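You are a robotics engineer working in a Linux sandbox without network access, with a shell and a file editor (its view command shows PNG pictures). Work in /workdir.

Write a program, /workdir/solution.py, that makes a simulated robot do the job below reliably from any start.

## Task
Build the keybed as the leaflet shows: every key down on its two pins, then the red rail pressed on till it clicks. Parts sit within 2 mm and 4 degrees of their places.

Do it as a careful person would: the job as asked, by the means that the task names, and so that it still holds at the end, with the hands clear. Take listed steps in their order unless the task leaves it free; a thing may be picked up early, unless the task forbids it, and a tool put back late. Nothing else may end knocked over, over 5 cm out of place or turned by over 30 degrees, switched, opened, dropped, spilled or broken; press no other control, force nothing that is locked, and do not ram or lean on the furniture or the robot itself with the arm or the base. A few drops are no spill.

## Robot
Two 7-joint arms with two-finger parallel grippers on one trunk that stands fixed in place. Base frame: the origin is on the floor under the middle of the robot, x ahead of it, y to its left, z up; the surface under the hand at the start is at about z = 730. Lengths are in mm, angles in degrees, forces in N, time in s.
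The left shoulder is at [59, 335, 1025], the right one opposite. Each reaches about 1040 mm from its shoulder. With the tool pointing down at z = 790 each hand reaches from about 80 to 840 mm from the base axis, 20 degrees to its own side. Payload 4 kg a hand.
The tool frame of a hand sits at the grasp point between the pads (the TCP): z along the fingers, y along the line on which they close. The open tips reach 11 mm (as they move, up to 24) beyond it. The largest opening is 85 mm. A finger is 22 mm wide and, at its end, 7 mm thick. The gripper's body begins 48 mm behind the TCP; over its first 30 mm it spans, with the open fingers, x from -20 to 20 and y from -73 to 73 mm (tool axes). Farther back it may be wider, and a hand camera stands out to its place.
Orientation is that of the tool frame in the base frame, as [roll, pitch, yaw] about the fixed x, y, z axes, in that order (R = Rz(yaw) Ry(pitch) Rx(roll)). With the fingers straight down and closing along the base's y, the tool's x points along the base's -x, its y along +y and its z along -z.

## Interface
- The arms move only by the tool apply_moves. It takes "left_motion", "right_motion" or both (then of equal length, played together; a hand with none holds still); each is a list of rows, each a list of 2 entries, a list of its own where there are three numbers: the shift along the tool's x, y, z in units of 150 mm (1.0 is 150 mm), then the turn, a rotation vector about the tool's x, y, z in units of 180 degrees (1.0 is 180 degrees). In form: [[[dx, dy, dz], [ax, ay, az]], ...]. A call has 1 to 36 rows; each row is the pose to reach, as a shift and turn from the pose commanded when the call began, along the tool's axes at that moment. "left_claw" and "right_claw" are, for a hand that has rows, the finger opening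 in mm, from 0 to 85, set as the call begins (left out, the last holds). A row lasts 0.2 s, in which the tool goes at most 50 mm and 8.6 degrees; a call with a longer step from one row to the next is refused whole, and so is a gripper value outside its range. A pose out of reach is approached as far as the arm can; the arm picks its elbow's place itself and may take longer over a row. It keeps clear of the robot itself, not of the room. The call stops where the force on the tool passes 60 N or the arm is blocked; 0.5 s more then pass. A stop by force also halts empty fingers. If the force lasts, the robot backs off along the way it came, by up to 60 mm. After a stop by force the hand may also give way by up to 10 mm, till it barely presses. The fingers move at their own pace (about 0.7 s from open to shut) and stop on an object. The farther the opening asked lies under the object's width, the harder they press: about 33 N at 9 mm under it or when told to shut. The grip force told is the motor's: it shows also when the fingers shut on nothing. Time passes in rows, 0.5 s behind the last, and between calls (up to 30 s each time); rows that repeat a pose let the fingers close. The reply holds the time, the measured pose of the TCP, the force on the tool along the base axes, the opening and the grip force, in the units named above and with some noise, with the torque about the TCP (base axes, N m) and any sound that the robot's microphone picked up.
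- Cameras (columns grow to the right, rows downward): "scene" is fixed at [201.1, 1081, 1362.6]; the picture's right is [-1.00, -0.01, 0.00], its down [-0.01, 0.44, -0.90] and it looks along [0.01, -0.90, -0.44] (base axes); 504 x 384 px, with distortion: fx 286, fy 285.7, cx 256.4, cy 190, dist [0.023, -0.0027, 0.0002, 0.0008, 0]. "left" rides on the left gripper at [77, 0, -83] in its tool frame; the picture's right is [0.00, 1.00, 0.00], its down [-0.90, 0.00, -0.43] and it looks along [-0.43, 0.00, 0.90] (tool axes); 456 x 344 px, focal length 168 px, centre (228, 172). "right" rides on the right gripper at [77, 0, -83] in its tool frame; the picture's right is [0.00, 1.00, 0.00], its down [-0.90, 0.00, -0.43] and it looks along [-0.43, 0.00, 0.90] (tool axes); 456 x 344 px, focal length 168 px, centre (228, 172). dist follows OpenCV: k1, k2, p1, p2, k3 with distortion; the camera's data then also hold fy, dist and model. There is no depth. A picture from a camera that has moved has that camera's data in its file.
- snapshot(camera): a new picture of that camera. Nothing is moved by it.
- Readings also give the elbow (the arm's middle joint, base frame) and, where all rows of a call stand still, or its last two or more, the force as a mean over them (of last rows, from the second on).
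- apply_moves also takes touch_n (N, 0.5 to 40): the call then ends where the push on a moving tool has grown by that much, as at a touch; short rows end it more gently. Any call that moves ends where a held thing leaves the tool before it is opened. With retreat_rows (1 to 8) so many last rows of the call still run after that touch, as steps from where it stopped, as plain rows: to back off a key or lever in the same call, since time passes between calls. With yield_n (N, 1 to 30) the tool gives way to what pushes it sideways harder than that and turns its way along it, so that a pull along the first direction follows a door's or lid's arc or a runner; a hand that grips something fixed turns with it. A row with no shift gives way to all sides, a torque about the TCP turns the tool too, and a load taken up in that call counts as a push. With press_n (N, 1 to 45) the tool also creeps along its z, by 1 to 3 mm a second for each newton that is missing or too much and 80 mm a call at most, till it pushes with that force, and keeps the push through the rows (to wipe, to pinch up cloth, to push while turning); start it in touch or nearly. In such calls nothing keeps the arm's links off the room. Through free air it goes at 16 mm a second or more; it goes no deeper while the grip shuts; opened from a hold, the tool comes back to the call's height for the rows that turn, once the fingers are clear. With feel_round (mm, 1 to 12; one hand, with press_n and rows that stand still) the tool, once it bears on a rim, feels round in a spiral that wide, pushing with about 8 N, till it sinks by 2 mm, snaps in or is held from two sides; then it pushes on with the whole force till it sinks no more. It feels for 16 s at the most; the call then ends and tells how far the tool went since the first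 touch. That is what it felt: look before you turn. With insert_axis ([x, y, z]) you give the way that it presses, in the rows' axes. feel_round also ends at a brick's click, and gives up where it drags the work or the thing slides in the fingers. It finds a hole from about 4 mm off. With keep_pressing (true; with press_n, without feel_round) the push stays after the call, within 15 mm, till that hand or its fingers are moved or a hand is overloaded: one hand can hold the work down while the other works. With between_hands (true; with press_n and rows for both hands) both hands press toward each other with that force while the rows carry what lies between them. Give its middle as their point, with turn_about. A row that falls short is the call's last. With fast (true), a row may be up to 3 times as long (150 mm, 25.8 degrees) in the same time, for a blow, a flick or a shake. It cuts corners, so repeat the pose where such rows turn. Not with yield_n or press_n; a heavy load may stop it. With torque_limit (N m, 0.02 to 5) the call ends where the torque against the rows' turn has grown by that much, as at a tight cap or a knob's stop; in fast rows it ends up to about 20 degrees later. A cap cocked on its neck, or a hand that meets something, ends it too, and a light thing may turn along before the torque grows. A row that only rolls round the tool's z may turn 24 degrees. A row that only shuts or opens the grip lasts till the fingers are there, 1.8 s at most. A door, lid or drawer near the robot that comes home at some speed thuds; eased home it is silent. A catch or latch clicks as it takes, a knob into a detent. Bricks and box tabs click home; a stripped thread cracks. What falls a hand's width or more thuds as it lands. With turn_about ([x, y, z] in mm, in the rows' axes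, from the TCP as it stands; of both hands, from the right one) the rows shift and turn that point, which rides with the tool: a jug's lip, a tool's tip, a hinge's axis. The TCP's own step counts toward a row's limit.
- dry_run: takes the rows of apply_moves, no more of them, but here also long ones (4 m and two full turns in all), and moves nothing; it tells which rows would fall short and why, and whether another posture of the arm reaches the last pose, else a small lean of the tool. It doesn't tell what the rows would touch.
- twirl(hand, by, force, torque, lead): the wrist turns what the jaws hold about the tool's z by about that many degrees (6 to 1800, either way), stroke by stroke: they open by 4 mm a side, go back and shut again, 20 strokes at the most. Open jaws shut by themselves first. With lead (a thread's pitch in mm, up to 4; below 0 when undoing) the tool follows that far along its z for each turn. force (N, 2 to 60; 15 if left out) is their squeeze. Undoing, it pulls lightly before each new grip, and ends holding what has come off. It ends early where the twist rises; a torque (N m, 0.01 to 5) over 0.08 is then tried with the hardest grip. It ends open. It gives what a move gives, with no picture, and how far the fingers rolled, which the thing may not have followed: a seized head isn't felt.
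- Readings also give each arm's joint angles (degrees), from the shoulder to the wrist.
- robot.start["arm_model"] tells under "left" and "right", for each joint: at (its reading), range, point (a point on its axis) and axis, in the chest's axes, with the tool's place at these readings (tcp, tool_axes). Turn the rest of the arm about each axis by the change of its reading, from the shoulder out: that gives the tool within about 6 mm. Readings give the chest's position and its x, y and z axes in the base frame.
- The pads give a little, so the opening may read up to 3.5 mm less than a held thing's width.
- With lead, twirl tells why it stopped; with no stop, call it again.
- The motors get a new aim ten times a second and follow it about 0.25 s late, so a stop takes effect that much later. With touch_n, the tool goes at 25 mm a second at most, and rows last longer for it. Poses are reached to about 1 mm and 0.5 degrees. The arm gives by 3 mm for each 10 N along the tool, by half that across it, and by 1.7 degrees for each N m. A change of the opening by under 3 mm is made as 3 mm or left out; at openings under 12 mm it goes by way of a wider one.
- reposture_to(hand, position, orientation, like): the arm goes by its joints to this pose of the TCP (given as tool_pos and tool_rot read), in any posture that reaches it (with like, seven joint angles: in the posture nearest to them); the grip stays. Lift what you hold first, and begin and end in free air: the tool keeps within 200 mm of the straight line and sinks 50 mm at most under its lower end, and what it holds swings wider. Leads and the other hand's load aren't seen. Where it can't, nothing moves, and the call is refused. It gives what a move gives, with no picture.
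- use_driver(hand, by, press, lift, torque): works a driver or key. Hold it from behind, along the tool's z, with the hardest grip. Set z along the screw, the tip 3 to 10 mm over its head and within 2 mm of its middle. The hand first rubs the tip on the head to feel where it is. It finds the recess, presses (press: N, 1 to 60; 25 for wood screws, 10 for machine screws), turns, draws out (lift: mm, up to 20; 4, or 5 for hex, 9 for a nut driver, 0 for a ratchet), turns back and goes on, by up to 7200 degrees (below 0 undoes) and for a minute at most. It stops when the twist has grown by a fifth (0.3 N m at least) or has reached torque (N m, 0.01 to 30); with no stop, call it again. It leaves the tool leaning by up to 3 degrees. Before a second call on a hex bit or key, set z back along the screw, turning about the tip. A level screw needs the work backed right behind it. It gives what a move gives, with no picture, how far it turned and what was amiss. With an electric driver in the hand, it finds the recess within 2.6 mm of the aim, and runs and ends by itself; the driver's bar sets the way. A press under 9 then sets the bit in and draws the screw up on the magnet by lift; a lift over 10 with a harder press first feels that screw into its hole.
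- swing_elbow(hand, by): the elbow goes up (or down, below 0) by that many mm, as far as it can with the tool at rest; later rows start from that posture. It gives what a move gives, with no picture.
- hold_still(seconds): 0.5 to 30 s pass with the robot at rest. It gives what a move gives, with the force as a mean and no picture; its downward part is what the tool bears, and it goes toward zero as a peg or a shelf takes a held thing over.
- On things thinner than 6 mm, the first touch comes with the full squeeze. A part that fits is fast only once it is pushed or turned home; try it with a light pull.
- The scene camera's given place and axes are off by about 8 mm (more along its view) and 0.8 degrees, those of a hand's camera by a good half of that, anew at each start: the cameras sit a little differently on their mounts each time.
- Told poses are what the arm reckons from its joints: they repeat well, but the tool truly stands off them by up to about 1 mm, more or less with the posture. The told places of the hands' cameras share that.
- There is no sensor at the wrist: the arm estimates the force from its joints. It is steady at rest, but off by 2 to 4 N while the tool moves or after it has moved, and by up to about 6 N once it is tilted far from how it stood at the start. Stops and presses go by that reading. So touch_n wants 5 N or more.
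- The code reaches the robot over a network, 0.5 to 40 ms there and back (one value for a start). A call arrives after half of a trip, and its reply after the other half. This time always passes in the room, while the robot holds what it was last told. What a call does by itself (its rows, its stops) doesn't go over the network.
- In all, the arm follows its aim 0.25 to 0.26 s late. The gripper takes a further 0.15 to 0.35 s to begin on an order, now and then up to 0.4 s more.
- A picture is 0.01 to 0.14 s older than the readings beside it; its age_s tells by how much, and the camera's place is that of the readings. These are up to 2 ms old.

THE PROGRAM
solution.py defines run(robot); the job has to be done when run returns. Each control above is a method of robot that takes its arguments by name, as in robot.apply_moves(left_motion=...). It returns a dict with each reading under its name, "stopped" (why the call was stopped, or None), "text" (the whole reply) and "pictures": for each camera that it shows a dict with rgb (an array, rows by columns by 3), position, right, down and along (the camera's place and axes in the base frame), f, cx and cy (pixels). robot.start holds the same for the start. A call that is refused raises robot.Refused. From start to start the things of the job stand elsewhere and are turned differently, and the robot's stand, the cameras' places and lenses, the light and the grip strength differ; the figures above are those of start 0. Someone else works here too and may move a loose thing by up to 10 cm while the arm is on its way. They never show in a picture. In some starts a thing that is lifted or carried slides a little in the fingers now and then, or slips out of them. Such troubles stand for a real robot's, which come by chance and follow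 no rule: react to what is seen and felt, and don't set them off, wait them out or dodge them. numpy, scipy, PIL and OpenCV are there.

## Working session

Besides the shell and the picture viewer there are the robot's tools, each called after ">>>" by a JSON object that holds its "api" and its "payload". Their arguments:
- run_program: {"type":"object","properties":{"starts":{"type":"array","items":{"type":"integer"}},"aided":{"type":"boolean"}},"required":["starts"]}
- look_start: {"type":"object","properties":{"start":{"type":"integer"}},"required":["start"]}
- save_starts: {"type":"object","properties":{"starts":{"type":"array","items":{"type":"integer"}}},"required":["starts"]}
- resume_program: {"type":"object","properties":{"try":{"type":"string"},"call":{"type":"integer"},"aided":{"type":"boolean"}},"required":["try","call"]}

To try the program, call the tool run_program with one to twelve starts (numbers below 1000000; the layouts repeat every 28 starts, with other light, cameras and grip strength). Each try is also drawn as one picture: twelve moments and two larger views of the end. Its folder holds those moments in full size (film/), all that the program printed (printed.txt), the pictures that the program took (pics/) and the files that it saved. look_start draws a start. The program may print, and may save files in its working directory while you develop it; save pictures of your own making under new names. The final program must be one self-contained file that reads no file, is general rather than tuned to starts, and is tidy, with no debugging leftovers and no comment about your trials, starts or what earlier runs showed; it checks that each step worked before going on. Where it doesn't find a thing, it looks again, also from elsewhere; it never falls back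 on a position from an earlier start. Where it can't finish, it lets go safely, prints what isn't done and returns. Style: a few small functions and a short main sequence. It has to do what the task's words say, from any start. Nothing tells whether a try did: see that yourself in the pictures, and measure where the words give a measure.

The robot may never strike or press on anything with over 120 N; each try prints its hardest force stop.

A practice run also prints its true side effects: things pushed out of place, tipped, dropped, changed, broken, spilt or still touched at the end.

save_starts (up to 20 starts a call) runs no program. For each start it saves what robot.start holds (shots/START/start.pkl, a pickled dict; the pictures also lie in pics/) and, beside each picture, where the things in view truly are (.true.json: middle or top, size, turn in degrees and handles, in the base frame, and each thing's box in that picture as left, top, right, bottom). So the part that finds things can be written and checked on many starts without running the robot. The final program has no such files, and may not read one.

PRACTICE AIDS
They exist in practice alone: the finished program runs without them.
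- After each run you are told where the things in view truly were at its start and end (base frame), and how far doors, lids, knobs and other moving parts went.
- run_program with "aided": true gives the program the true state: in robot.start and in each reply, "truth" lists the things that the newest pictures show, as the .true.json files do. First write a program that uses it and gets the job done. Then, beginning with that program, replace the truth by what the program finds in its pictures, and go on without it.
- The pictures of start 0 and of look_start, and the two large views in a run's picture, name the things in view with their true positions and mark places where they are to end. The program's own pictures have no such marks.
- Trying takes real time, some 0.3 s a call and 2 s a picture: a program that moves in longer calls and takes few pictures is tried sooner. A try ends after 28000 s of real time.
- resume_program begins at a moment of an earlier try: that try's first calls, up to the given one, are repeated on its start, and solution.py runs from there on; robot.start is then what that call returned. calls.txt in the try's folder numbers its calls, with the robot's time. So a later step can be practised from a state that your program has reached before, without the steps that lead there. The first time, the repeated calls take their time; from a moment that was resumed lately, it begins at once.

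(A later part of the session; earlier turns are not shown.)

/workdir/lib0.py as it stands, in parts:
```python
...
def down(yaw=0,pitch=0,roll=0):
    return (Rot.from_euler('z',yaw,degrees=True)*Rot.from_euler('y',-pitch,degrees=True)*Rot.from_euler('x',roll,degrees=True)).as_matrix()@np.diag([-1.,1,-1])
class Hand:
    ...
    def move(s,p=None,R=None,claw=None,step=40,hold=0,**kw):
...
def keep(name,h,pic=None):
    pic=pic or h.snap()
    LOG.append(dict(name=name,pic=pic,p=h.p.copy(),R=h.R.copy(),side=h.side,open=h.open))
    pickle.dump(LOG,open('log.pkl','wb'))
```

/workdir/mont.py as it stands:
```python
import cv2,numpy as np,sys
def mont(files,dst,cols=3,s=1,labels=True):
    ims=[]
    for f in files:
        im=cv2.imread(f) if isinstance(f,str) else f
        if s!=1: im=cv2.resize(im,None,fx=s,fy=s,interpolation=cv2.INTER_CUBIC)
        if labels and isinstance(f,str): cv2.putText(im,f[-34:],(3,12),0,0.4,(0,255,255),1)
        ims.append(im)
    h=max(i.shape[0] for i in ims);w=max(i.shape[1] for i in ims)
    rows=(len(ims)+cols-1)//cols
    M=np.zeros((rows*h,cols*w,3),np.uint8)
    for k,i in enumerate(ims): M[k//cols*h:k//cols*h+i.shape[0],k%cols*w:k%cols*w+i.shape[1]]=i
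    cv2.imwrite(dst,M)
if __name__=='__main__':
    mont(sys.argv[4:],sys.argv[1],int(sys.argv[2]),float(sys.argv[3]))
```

View /workdir/v/a.png

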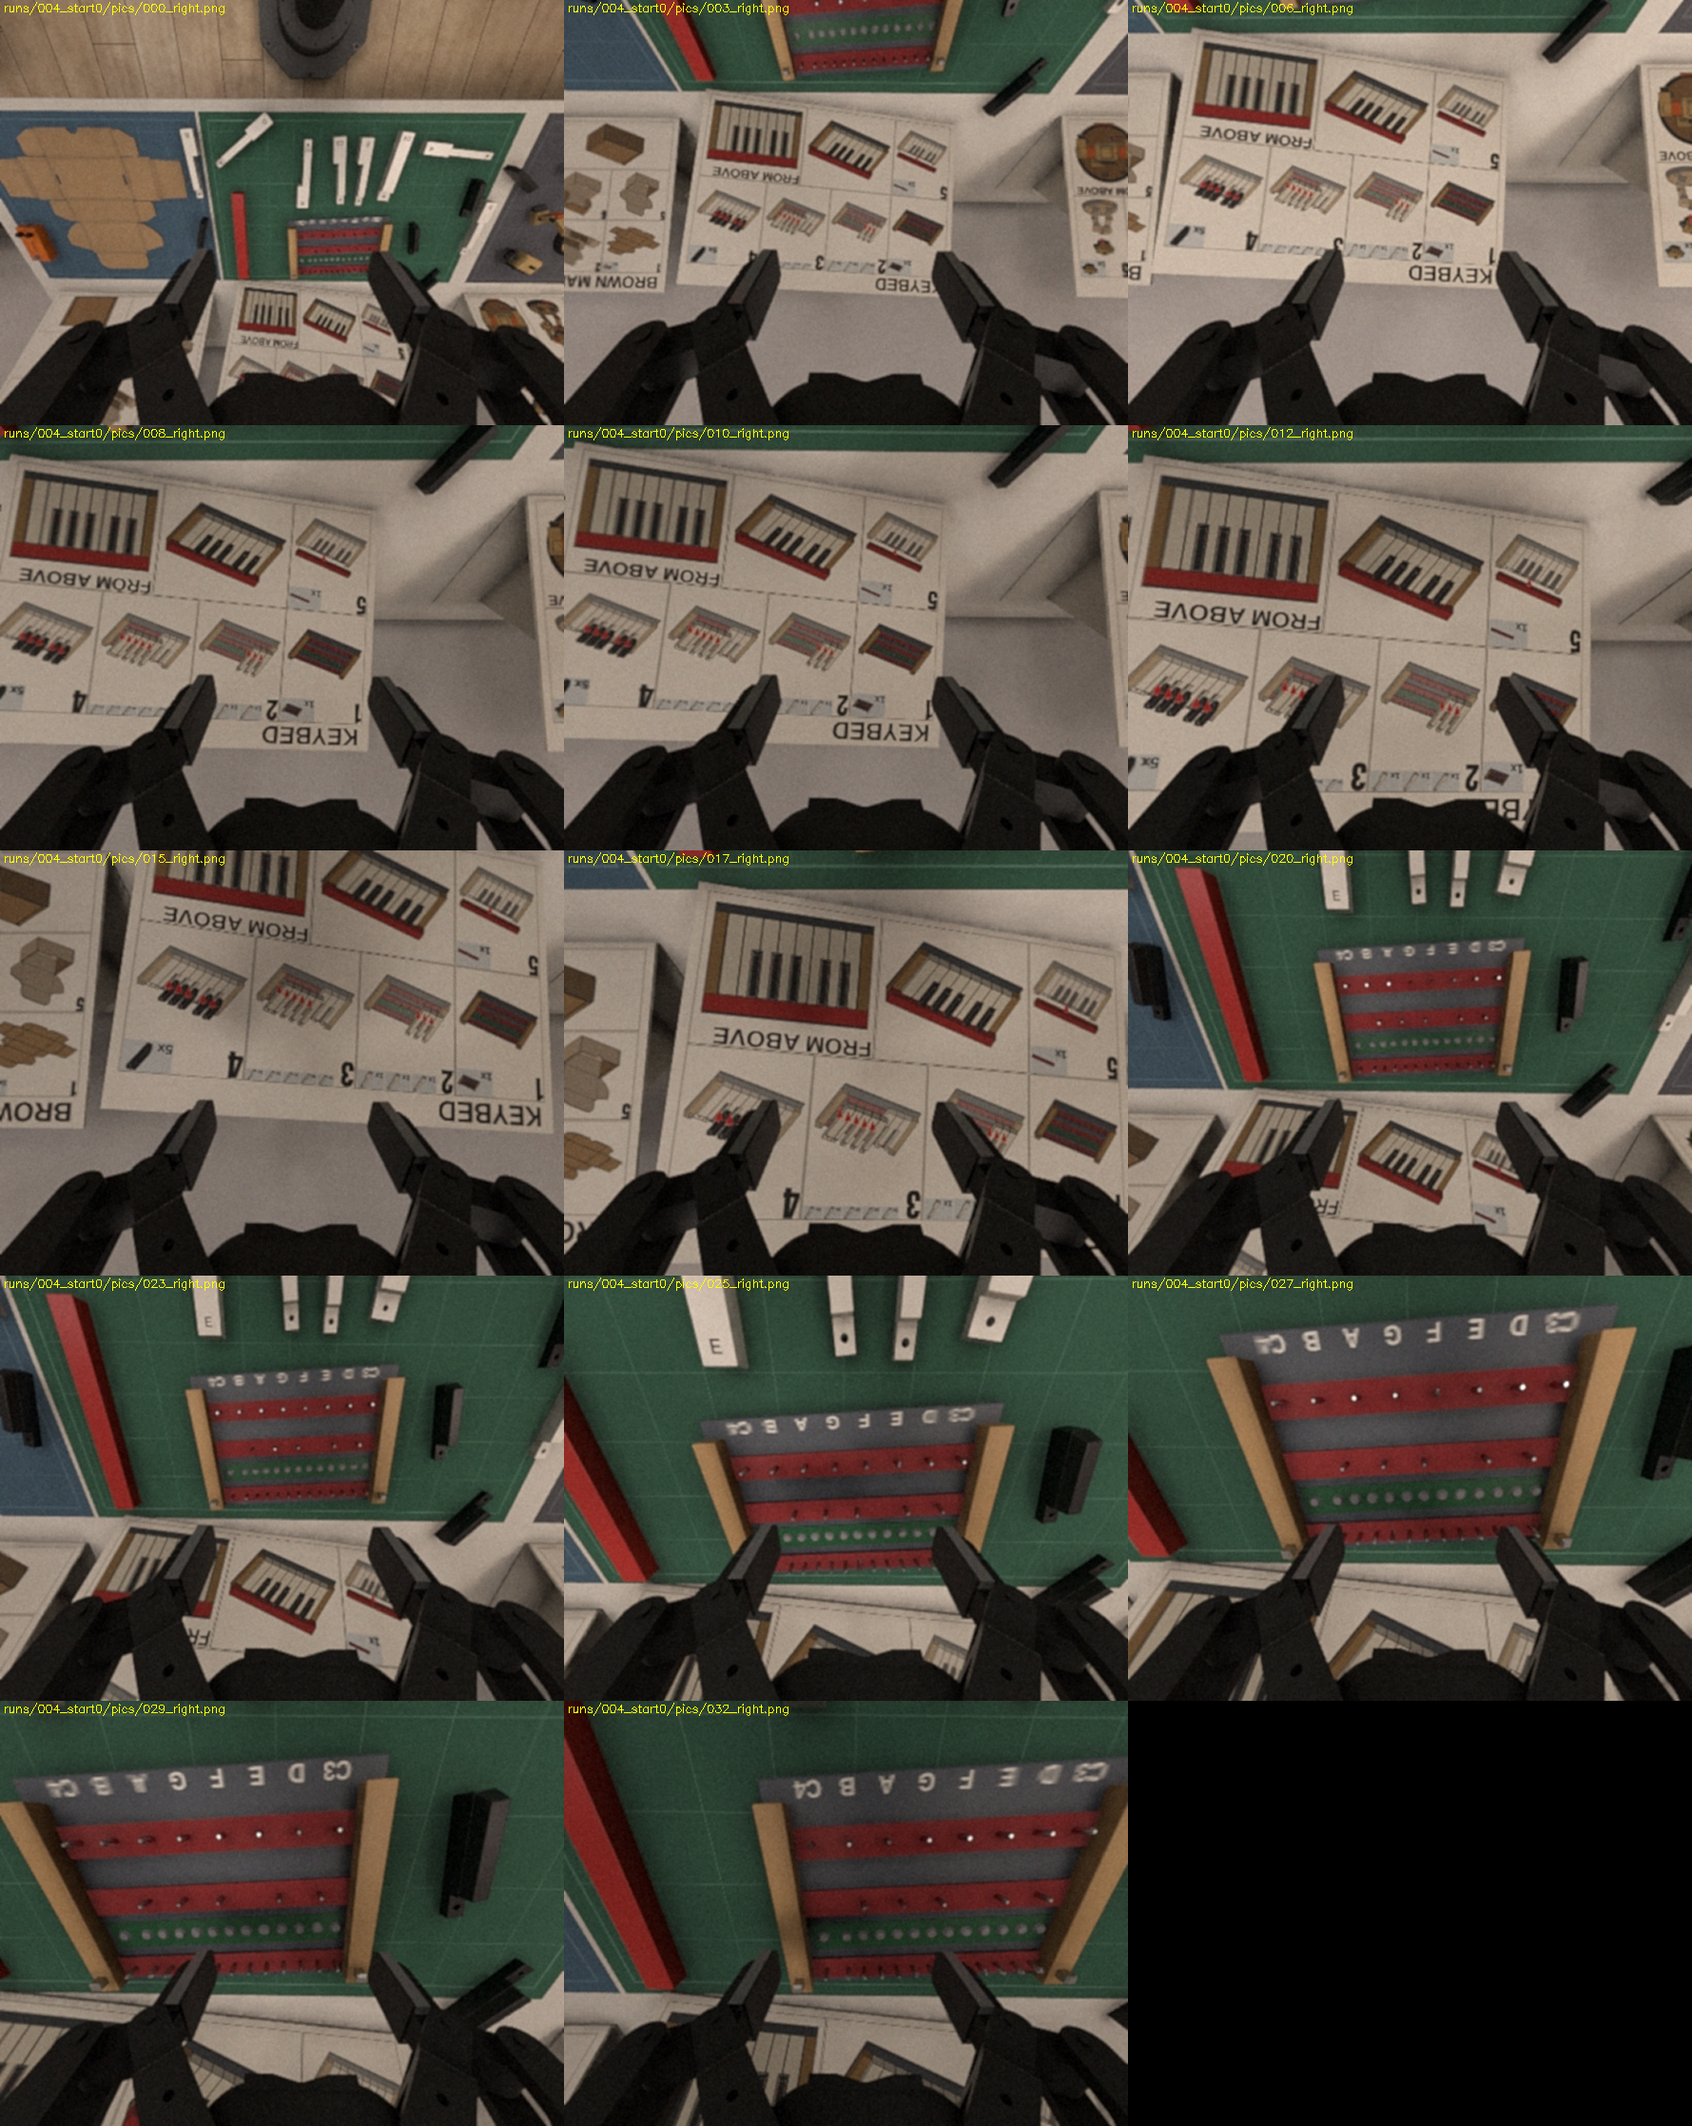

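```bash
cd /workdir && python3 -c "
import cv2
from mont import mont
a=[cv2.rotate(cv2.imread(f'runs/004_start0/pics/{n}_right.png')[20:330],cv2.ROTATE_180) for n in ('012','017')]
mont(a,'v/a.png',1,3)
a=[cv2.rotate(cv2.imread(f'runs/004_start0/pics/{n}_right.png')[20:250,40:440],cv2.ROTATE_180) for n in ('027','029')]
mont(a,'v/b.png',1,4)
"
```

```text
(no output)
```

View /workdir/v/a.png

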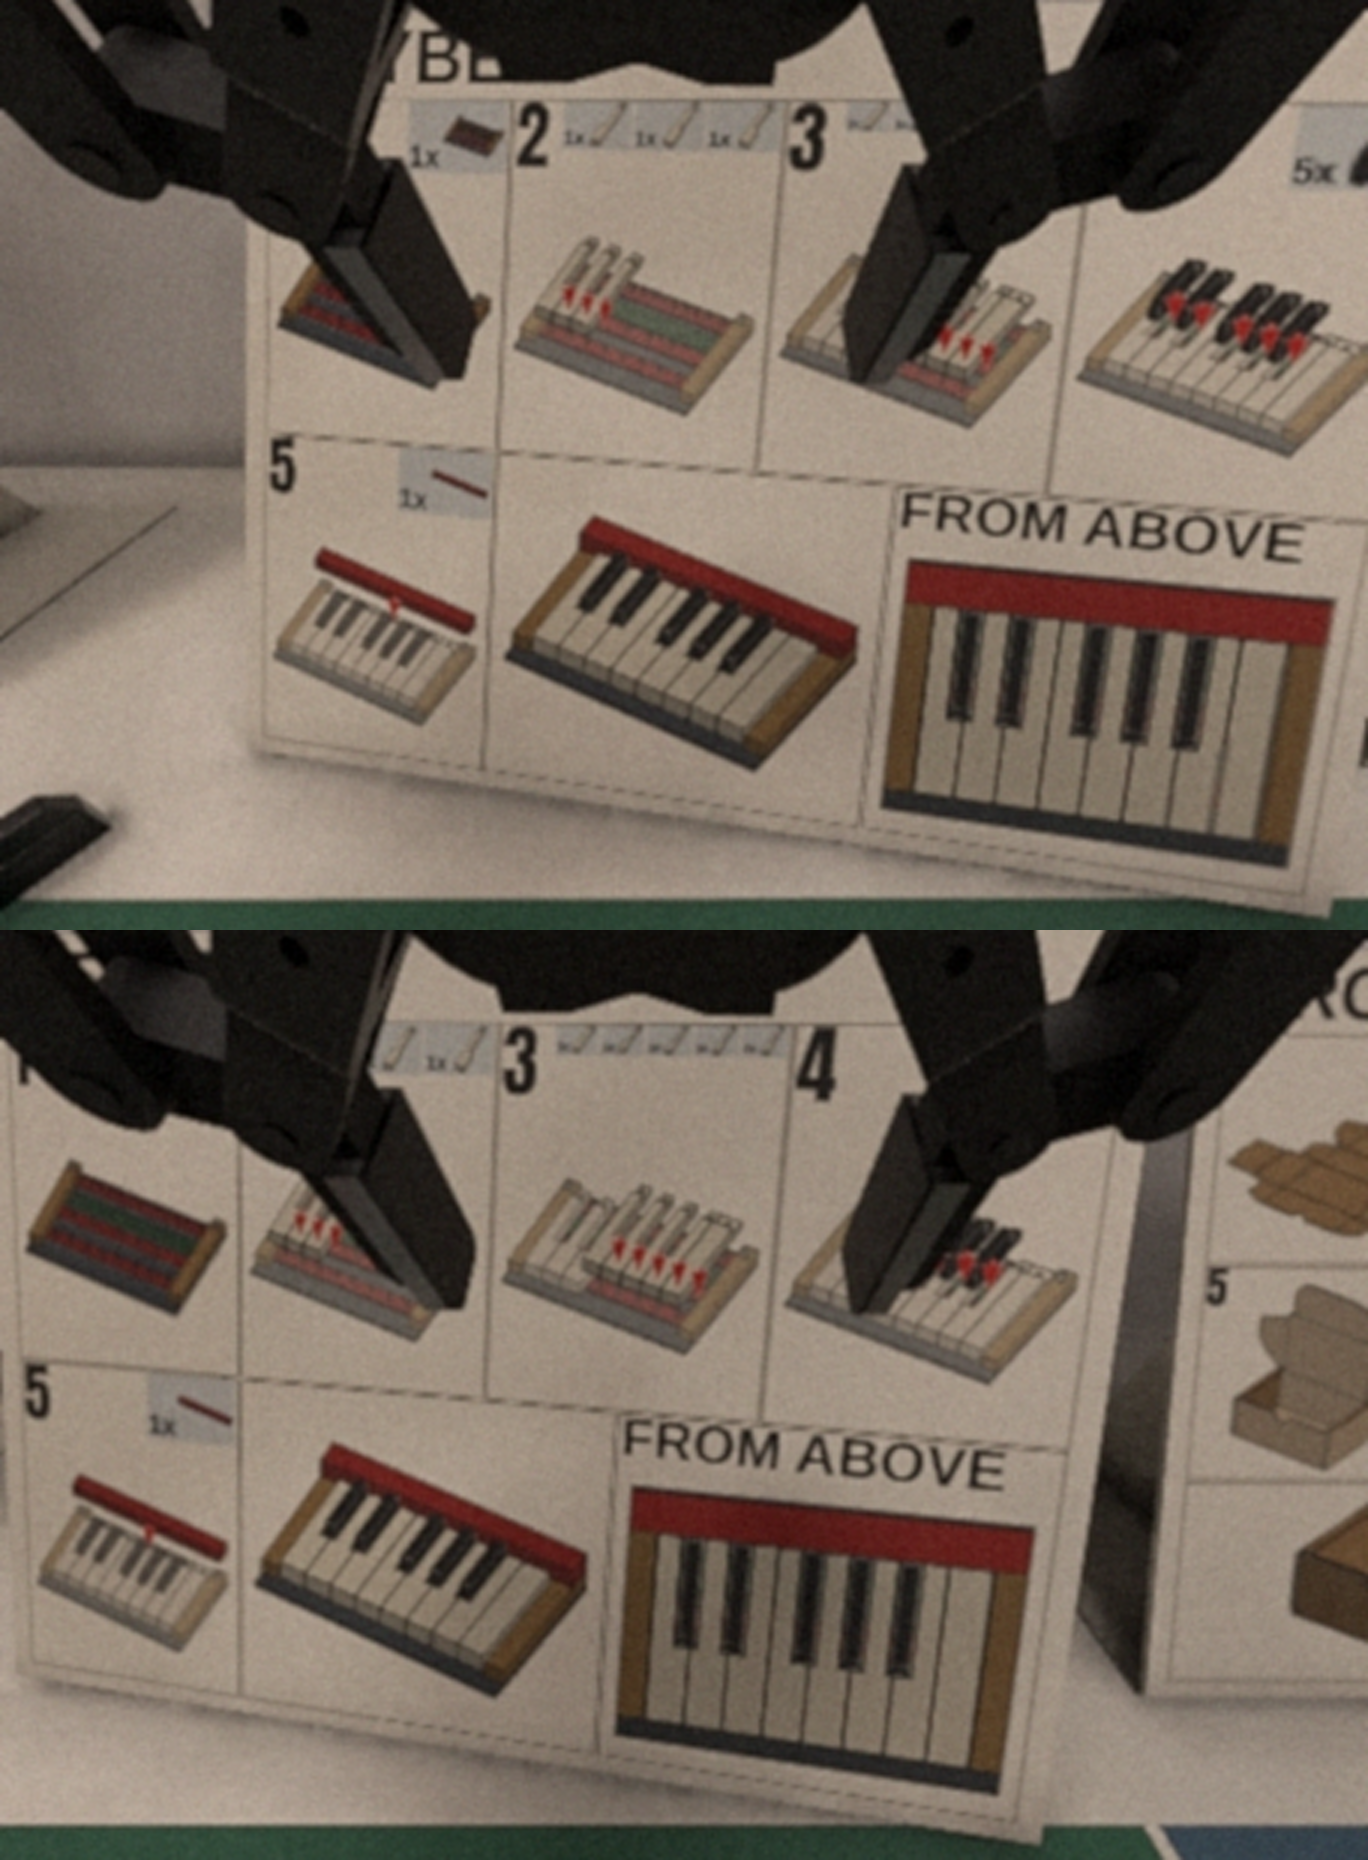

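View /workdir/v/b.png

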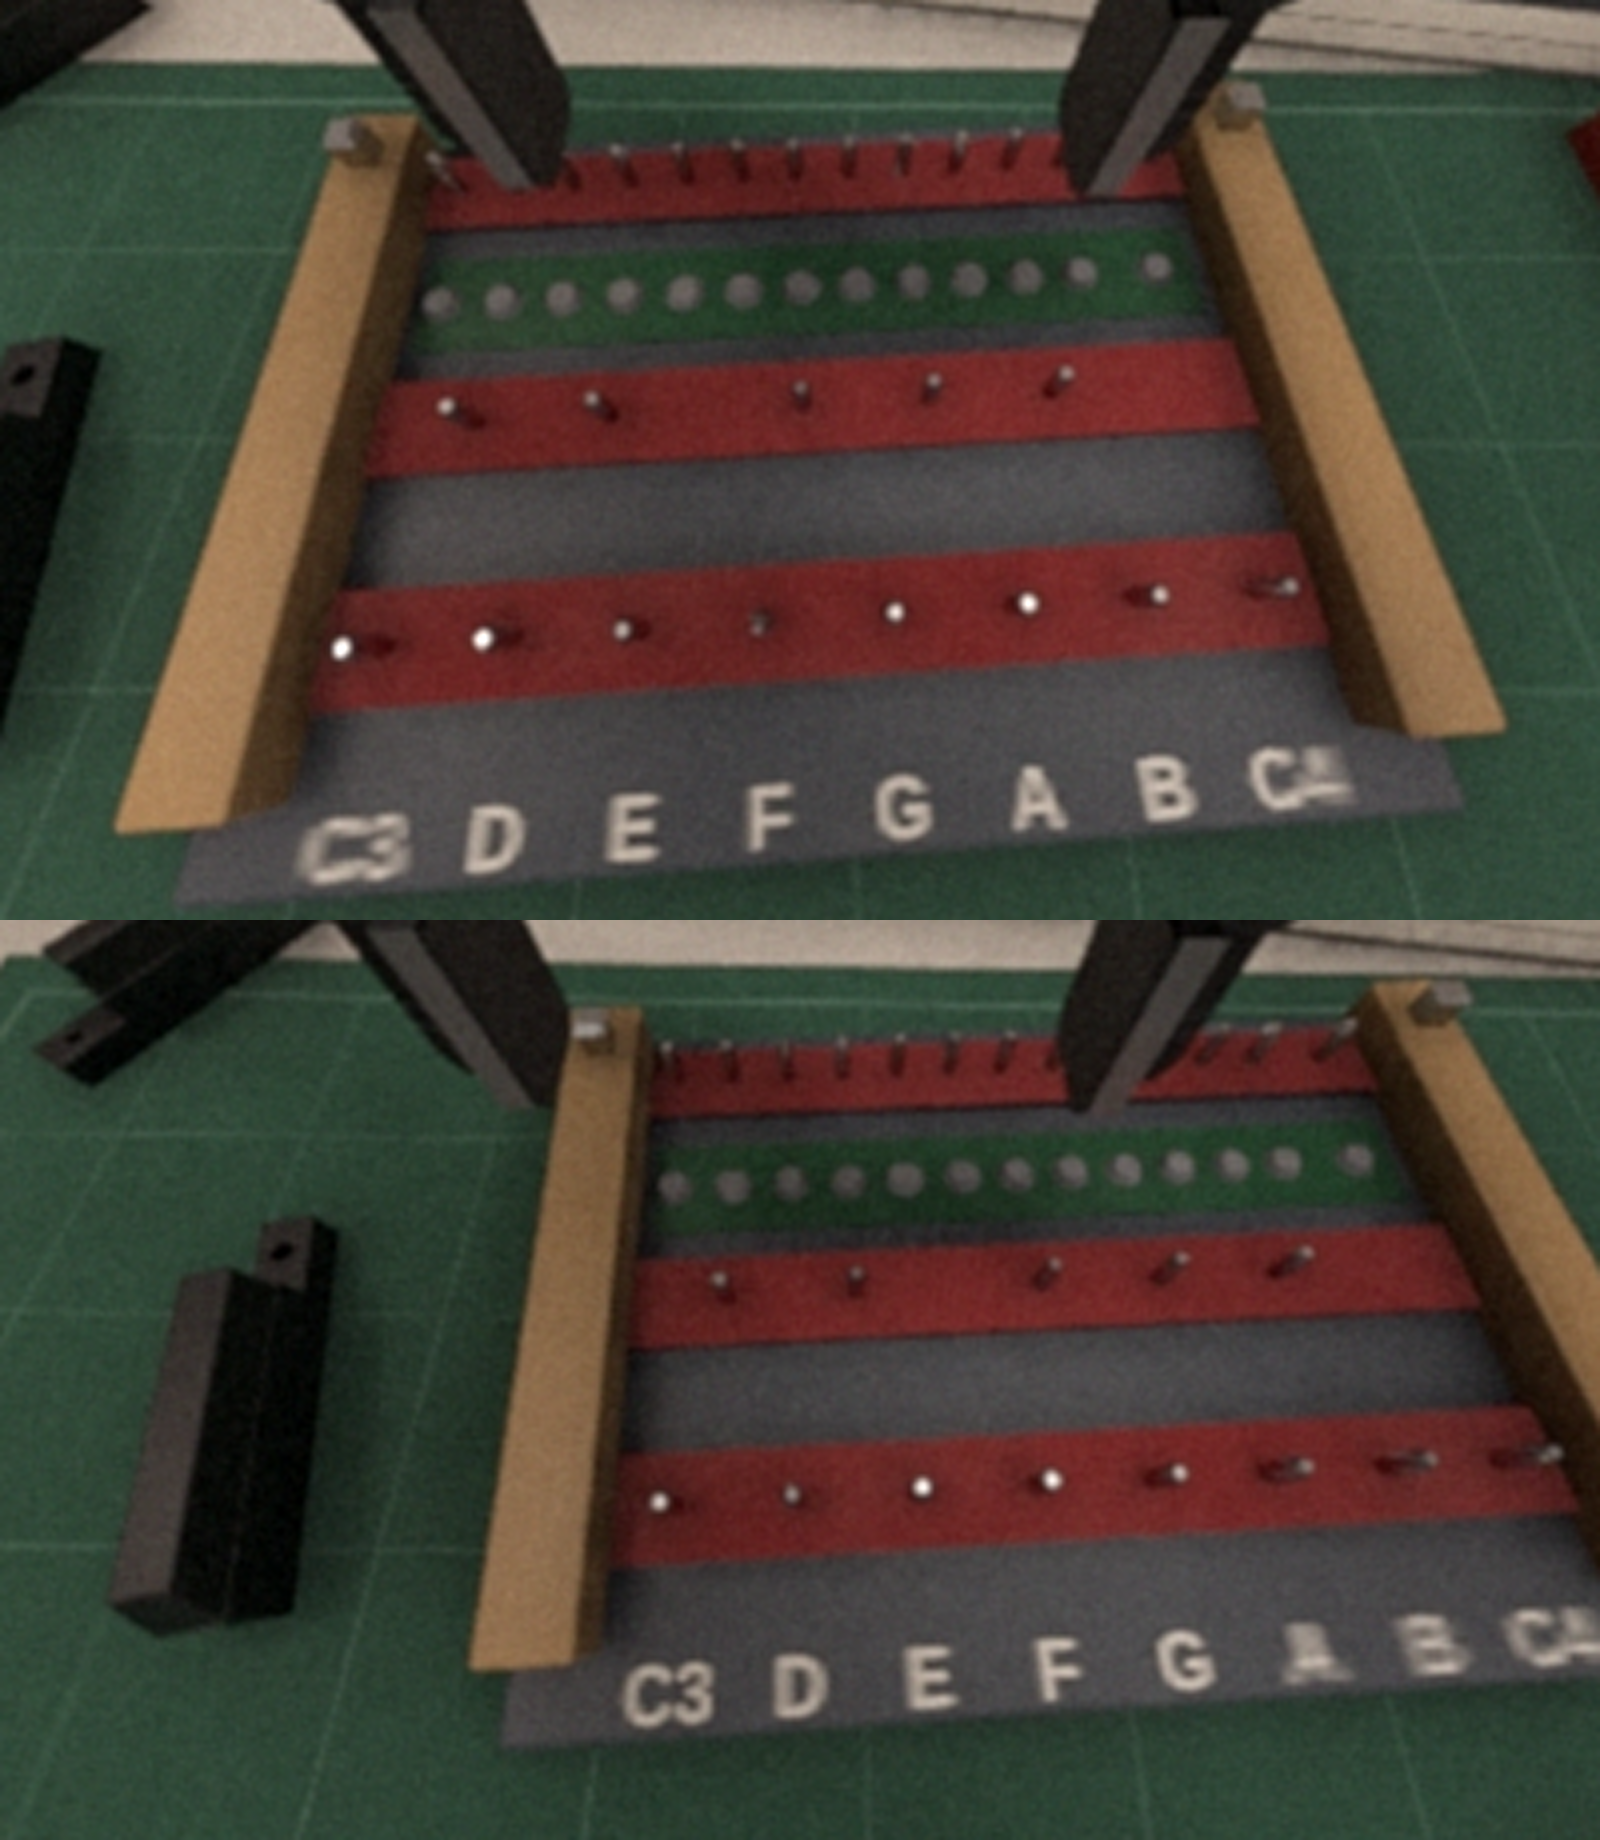

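```bash
cd /workdir && cat lib0.py > solution.py; cat >> solution.py <<'E'
def lookR(c,target,up):
    # tool rotation for a camera at c looking at target; picture-down points along 'up' hint
    a=np.array(target,float)-c;a/=np.linalg.norm(a);d=np.array(up,float);d-=a*(d@a);d/=np.linalg.norm(d);r=np.cross(d,a)
    Ct=np.array([[0,1,0],[-.9028,0,-.43],[-.43,0,.9028]]).T
    return np.array([r,d,a]).T@Ct.T
def run(robot):
    L,R=Hand(robot,'left'),Hand(robot,'right')
    T=robot.start['truth']
    L.move([450,400,1000])
    # left camera looks sideways toward -y
    RL=down(-30,0)
    L.move([450,330,1000],RL)
    RL=down(-60,60)
    L.move([450,150,900],RL); print(L.p,L.q,L.r['text'])
    for name,pos,yaw,z in (('lowc',[475,-10],6,748),('f',[477,35],0,748),('black',[621,-304],-17,752),('rail',[631,-215],-1,748)):
        L.move([450,200,1000],RL)
        G=down(yaw)
        R.move([pos[0],pos[1],900],G,claw=40);R.move([pos[0],pos[1],800],G); keep(name+'_above',R)
        R.move([pos[0],pos[1],z+8],G,step=10,touch_n=8); print(name,R.p,R.r['stopped']); keep(name+'_down',R)
        R.move(claw=0,hold=5); print(R.r['text']); p0=R.p.copy(); keep(name+'_grip',R)
        R.move(p0+[0,0,40],step=10); keep(name+'_lift',R)
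        R.move([500,-100,950],down(0))
        R.move([500,-100,950],down(30))
        L.move([470,-10,880],down(-60,60)); print(L.p,L.q); keep(name+'_side',L)
        R.move([500,-100,950],down(30,0,45)); print(R.p); keep(name+'_under',L)
        R.move([500,-100,950],down(30,0,80)); print(R.p); keep(name+'_under2',L)
        L.move([450,200,1000],RL)
        R.move([500,-100,950],down(0))
        R.move(p0+[0,0,100],G);R.move(p0+[0,0,20],G);R.move(p0,G,step=5,touch_n=8);R.move(claw=40,hold=4);R.move(p0+[0,0,100],G)
E
```

```text
(no output)
```

```bash
cd /workdir && cat lib0.py > solution.py; cat >> solution.py <<'E'
def run(robot):
    L,R=Hand(robot,'left'),Hand(robot,'right')
    RL=down(-45,60)
    L.move([480,250,1000],RL); print(L.p,L.q)
    for name,pos,yaw,z in (('lowc',[475,-10],6,748),('black',[621,-304],-17,752),('rail',[631,-215],-1,748)):
        G=down(yaw)
        R.move([pos[0],pos[1],900],G,claw=40);R.move([pos[0],pos[1],800],G); keep(name+'_above',R)
        R.move([pos[0],pos[1],z+8],G,step=10,touch_n=8); print(name,R.p,R.r['stopped']); keep(name+'_down',R)
        R.move(claw=0,hold=5); print(R.r['text']); p0=R.p.copy(); keep(name+'_grip',R)
        R.move(p0+[0,0,40],step=10); keep(name+'_lift',R)
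        R.move([600,-100,930],down(0))
        R.move([600,-100,930],down(35))
        L.move([560,-20,880],RL); print(L.p,L.q); keep(name+'_side',L)
        R.move([600,-100,930],down(35,0,40)); print(R.p); keep(name+'_under',L)
        R.move([600,-100,930],down(35,0,75)); print(R.p); keep(name+'_under2',L)
        R.move([600,-100,930],down(35))
        L.move([480,250,1000],RL)
        R.move([600,-100,930],down(0))
        R.move(p0+[0,0,100],G);R.move(p0+[0,0,20],G);R.move(p0,G,step=5,touch_n=8);R.move(claw=40,hold=4);R.move(p0+[0,0,100],G)
E
```

```text
(no output)
```

>>> {"api": "run_program", "payload": {"starts": [0]}}

```text
start 0: the program ran to its end; ended at 96 s after 76 calls; force stops 0; side effects: none; picture: runs/005_start0/film.png
truly, at the start (base frame, mm): keybed frame middle [656.0, 8.0, 747.0], turned -86.0 degrees; low c piano key middle [475.0, -10.0, 738.0], turned -84.0 degrees; black piano key middle [529.0, 271.0, 744.0], turned -87.0 degrees; d piano key middle [602.0, 310.0, 738.0], turned -92.0 degrees; black piano key middle [621.0, -304.0, 744.0], turned -107.0 degrees; e piano key middle [482.0, -78.0, 738.0], turned 90.0 degrees; f piano key middle [477.0, 35.0, 738.0], turned -90.0 degrees; black piano key middle [630.0, 178.0, 744.0], turned -78.0 degrees; g piano key middle [419.0, -197.0, 738.0], turned -141.0 degrees; black piano key middle [755.0, 246.0, 744.0], turned 59.0 degrees; a piano key middle [434.0, 210.0, 738.0], turned -6.0 degrees; black piano key middle [488.0, 355.0, 744.0], turned -35.0 degrees; b piano key middle [464.0, -292.0, 738.0], turned -87.0 degrees; high c piano key middle [467.0, 97.0, 738.0], turned -97.0 degrees; key rail middle [631.0, -215.0, 739.0], turned -1.0 degrees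; bent model leg middle [566.0, 435.0, 769.0], turned -70.0 degrees
truly, at the end (base frame, mm): keybed frame middle [656.0, 8.0, 747.0], turned -86.0 degrees; low c piano key middle [476.0, -15.0, 738.0], turned -84.0 degrees; black piano key middle [529.0, 271.0, 744.0], turned -87.0 degrees; d piano key middle [602.0, 310.0, 738.0], turned -92.0 degrees; black piano key middle [621.0, -305.0, 744.0], turned -107.0 degrees; e piano key middle [482.0, -78.0, 738.0], turned 90.0 degrees; f piano key middle [477.0, 35.0, 738.0], turned -90.0 degrees; black piano key middle [630.0, 178.0, 744.0], turned -78.0 degrees; g piano key middle [419.0, -197.0, 738.0], turned -141.0 degrees; black piano key middle [755.0, 246.0, 744.0], turned 59.0 degrees; a piano key middle [434.0, 210.0, 738.0], turned -6.0 degrees; black piano key middle [488.0, 355.0, 744.0], turned -35.0 degrees; b piano key middle [464.0, -292.0, 738.0], turned -87.0 degrees; high c piano key middle [467.0, 97.0, 738.0], turned -97.0 degrees; key rail middle [630.0, -214.0, 739.0], turned -1.0 degrees; brown mailer left inner wall middle [495.0, -351.0, 731.0], turned to -0.0 degrees (shut 90.0, open 0.0)
truly, parts that move: brown mailer left lid wing turns from 90 (shut) to 0 (open) degrees: 0 at the start, 0 to 0 on the way, 0 at the end; brown mailer left inner wall turns from 90 (shut) to 0 (open) degrees: -0 at the start, -0 to -0 on the way, -0 at the end
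.2, -174.0]
right_contact_force: [0.1, -0.5, 1.1]
right_mean force: [0.21, -0.34, 0.89]
right_moment: [0.23, 0.06, 0.13]
right_opening: 12.9
right_finger_force: 32.7
right_joint angles: [25.2, 51.0, -20.8, 89.7, 23.6, 43.4, 129.8]
right_elbow: [356.8, -196.9, 1291.0]
right joints allow a turn about the tool's z of: [360.0, -70.0]
chest position: [-0.0, -0.2, 1025.0]
chest axes: [[1.0, 0.0, 0.0], [0.0, 1.0, 0.0], [0.0, 0.0, 1.0]]
[561.5 -19.7 879.9] [33.2, 41.4, 8.7, 125.4, 25.2, -49.5, 167.1]
[ 599.9 -100.   929.7]
[599.9 -99.  929.9]
black [ 621.3 -304.1  759.8] None
time_s: 41.9
left_tool_pos: [477.4, 250.2, 1000.4]
left_tool_rot: [-179.5, 59.8, 135.8]
left_contact_force: [-0.6, -0.5, 0.9]
left_mean force: [-0.55, -0.44, 0.89]
left_moment: [-0.06, -0.04, 0.07]
left_opening: 85.1
left_finger_force: 0.1
left_joint angles: [-2.3, 14.8, 28.2, 138.3, 89.2, -62.5, 146.2]
left_elbow: [170.0, 339.8, 1431.2]
right_tool_pos: [621.4, -304.2, 759.8]
right_tool_rot: [180.0, 0.0, 162.7]
right_contact_force: [0.2, -0.9, 1.2]
right_mean force: [0.21, -0.88, 1.21]
right_moment: [0.08, 0.06, 0.06]
right_opening: 11.9
right_finger_force: 32.9
right_joint angles: [-29.2, 81.8, -83.1, 79.3, 80.7, 84.8, 113.4]
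right_elbow: [417.1, -542.1, 1090.9]
right joints allow a turn about the tool's z of: [360.0, -60.0]
chest position: [-0.0, -0.2, 1025.0]
chest axes: [[1.0, 0.0, 0.0], [0.0, 1.0, 0.0], [0.0, 0.0, 1.0]]
[560.1 -19.3 879.4] [40.0, 42.0, 17.7, 125.9, 27.8, -51.8, 160.9]
[ 600.6 -100.1  930. ]
[599.4 -99.7 930. ]
rail [ 630.8 -215.   756.3] None
time_s: 73.3
left_tool_pos: [480.3, 250.1, 998.5]
left_tool_rot: [180.0, 60.1, 134.7]
left_contact_force: [-2.4, -2.6, 1.4]
left_mean force: [-2.5, -2.53, 1.23]
left_moment: [0.18, 0.05, 0.43]
left_opening: 85.1
left_finger_force: 0.0
left_joint angles: [-1.1, 16.1, 30.1, 137.8, 89.1, -64.3, 147.2]
left_elbow: [180.0, 339.0, 1428.1]
right_tool_pos: [630.7, -214.7, 756.1]
right_tool_rot: [-179.8, 0.0, 178.6]
right_contact_force: [-0.7, -1.6, 1.0]
right_mean force: [-0.68, -1.71, 1.09]
right_moment: [0.15, -0.03, -0.09]
right_opening: 24.1
right_finger_force: 33.0
right_joint angles: [-18.5, 84.8, -86.6, 74.2, 84.2, 88.3, 123.1]
right_elbow: [452.9, -473.0, 1068.9]
right joints allow a turn about the tool's z of: [360.0, -50.0]
chest position: [-0.0, -0.2, 1025.0]
chest axes: [[1.0, 0.0, 0.0], [0.0, 1.0, 0.0], [0.0, 0.0, 1.0]]
[560.9 -20.2 880.5] [39.5, 42.1, 17.3, 125.7, 28.3, -52.3, 160.8]
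[ 600.4 -100.7  930.3]
[599.2 -99.7 930. ]
```

```bash
cd /workdir && python3 -c "
import pickle,cv2
from mont import mont
L=pickle.load(open('runs/005_start0/log.pkl','rb'))
ims=[]
for l in L:
    im=l['pic']['rgb'][...,::-1].copy()
    if l['side']=='left': im=cv2.rotate(im,cv2.ROTATE_180)
    cv2.putText(im,l['name'],(3,12),0,0.4,(0,255,255),1);ims.append(im)
mont([i for i,l in zip(ims,L) if l['side']=='right'],'v/a.png',4,1)
mont([i for i,l in zip(ims,L) if l['side']=='left'],'v/b.png',3,1.4)
"
```

```text
(no output)
```

View /workdir/v/a.png

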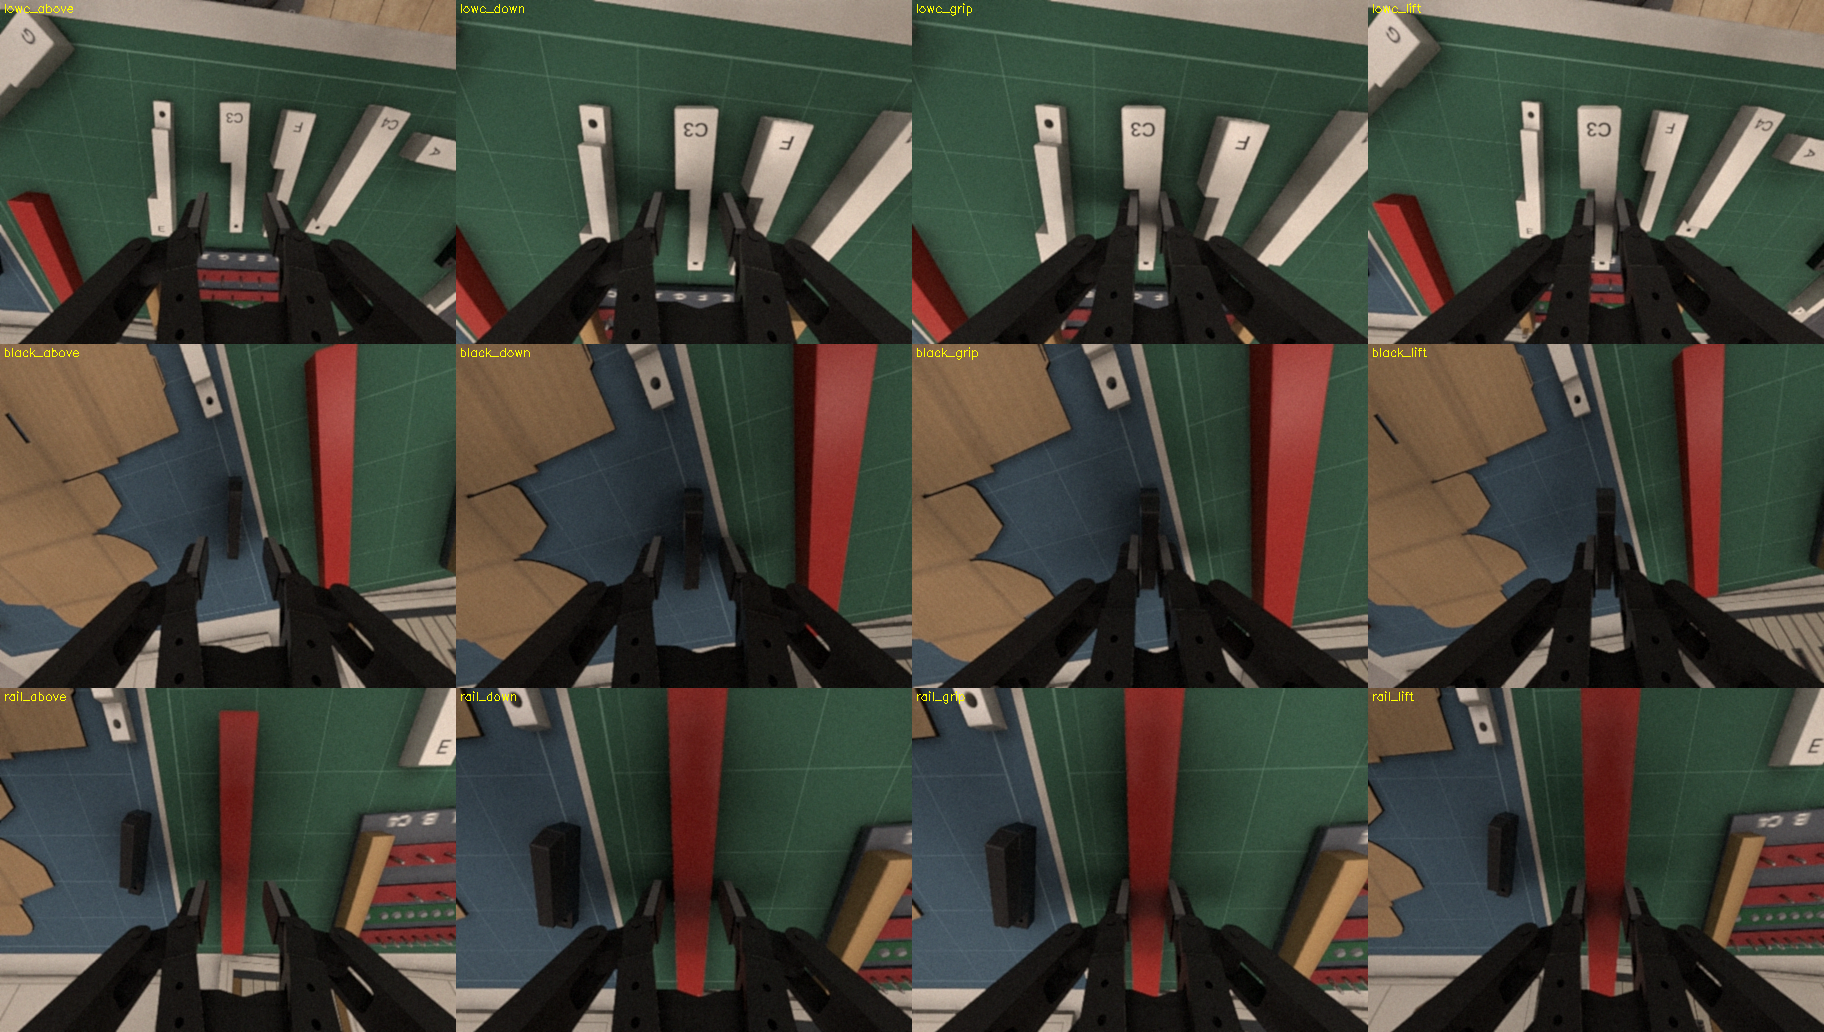

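View /workdir/v/b.png

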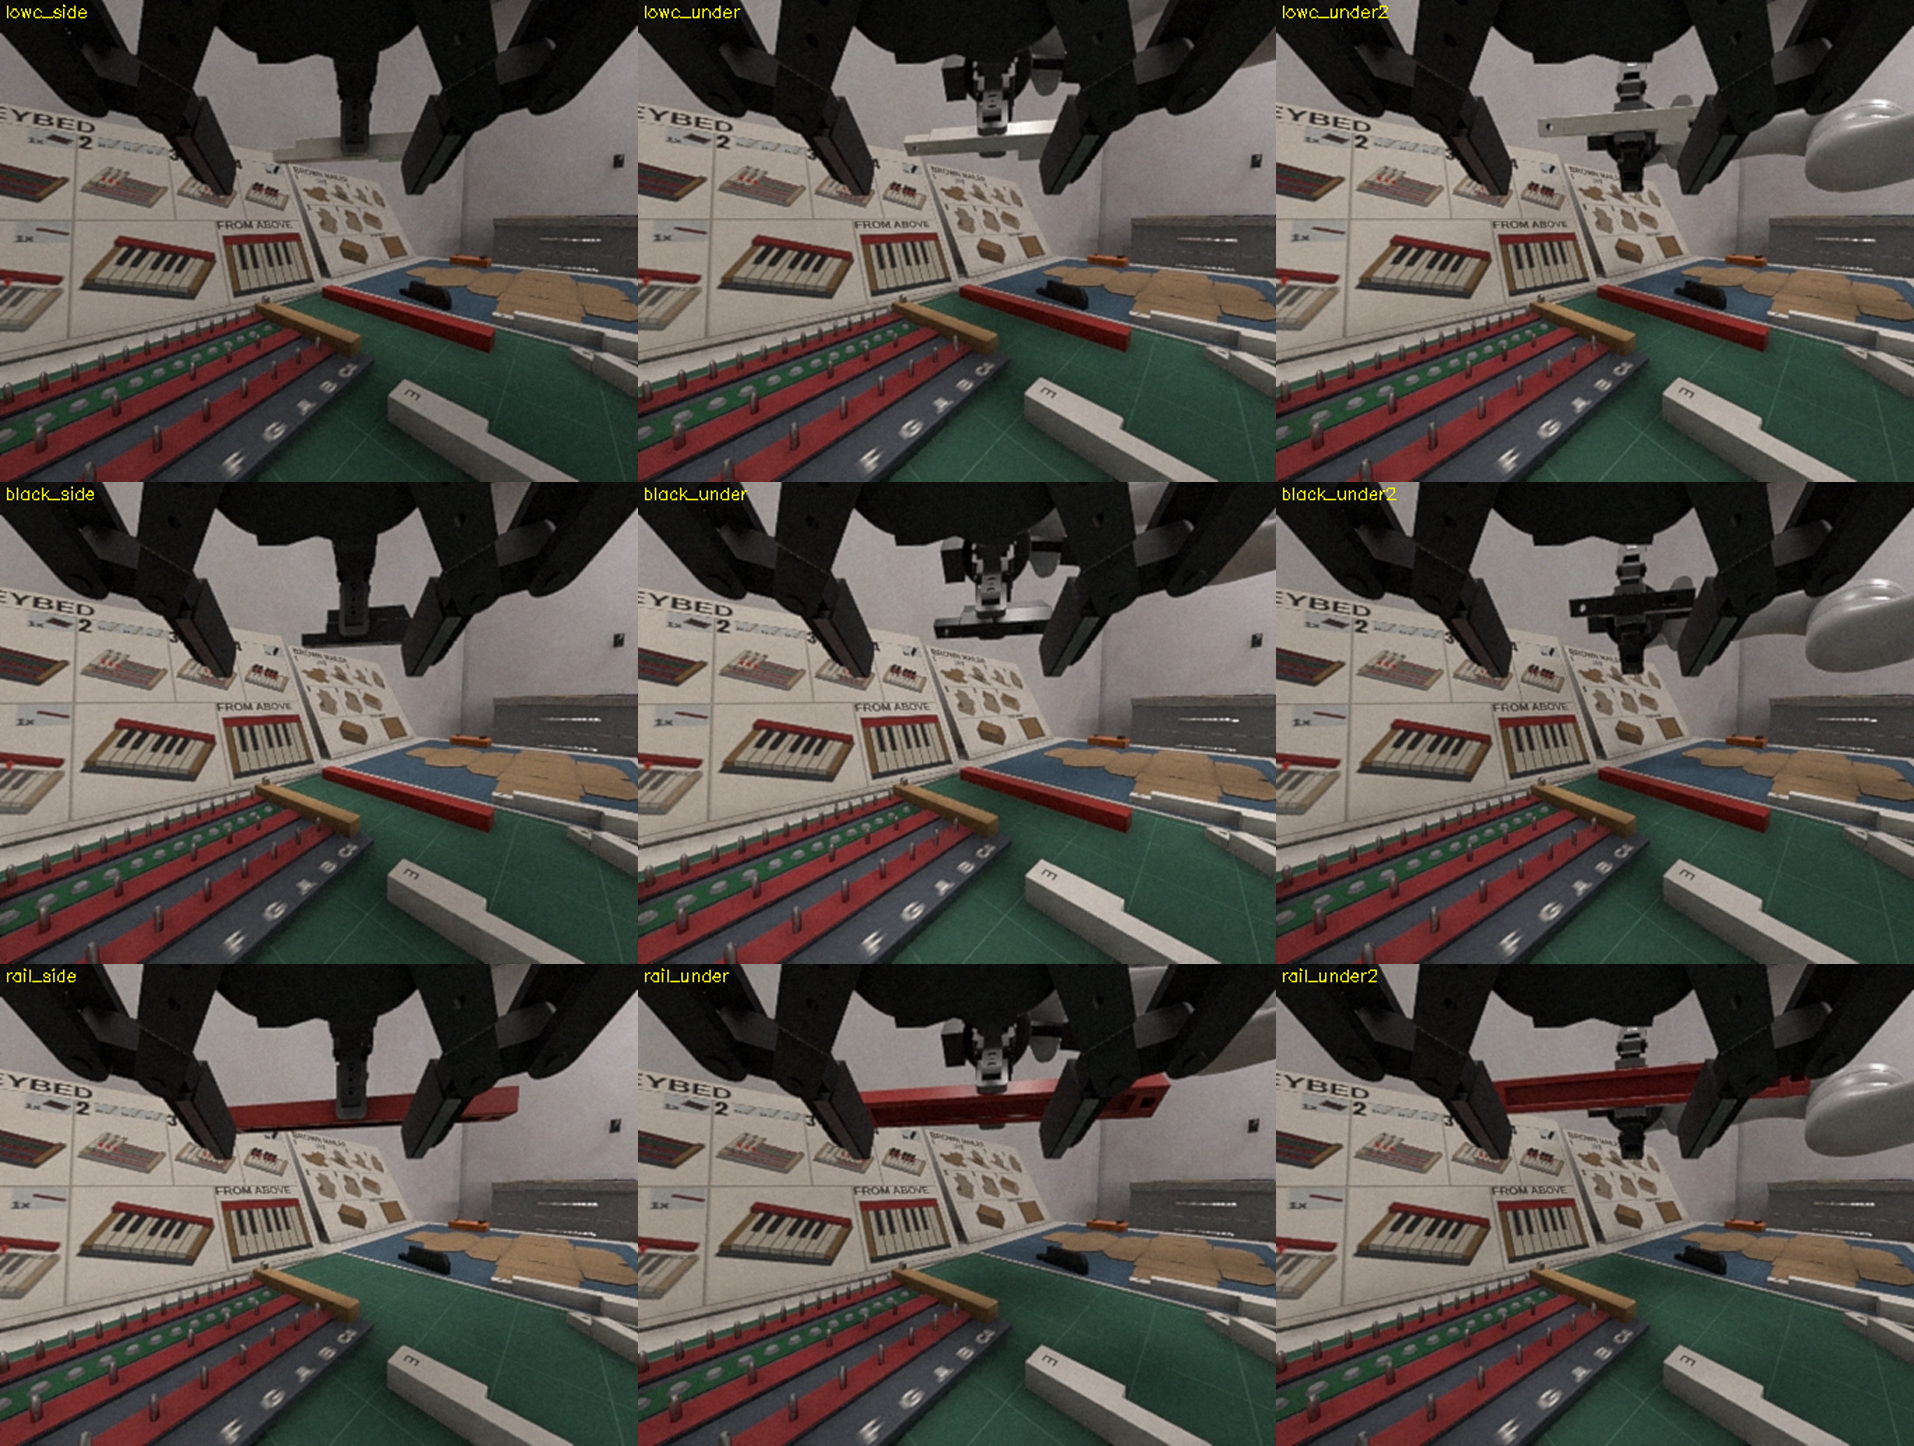

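```bash
cd /workdir && python3 -c "
import pickle,cv2,numpy as np
from mont import mont
L=pickle.load(open('runs/005_start0/log.pkl','rb'))
ims=[]
for l in L:
    im=l['pic']['rgb'][...,::-1].copy()
    if l['side']=='left':
        im=cv2.rotate(im,cv2.ROTATE_180)
        im=(255*(im/255.)**0.6).astype(np.uint8)
        ims.append(im[60:135,170:320] if 'rail' not in l['name'] else im[55:130,250:400])
mont(ims,'v/b.png',3,4.2)
"
```

```text
(no output)
```

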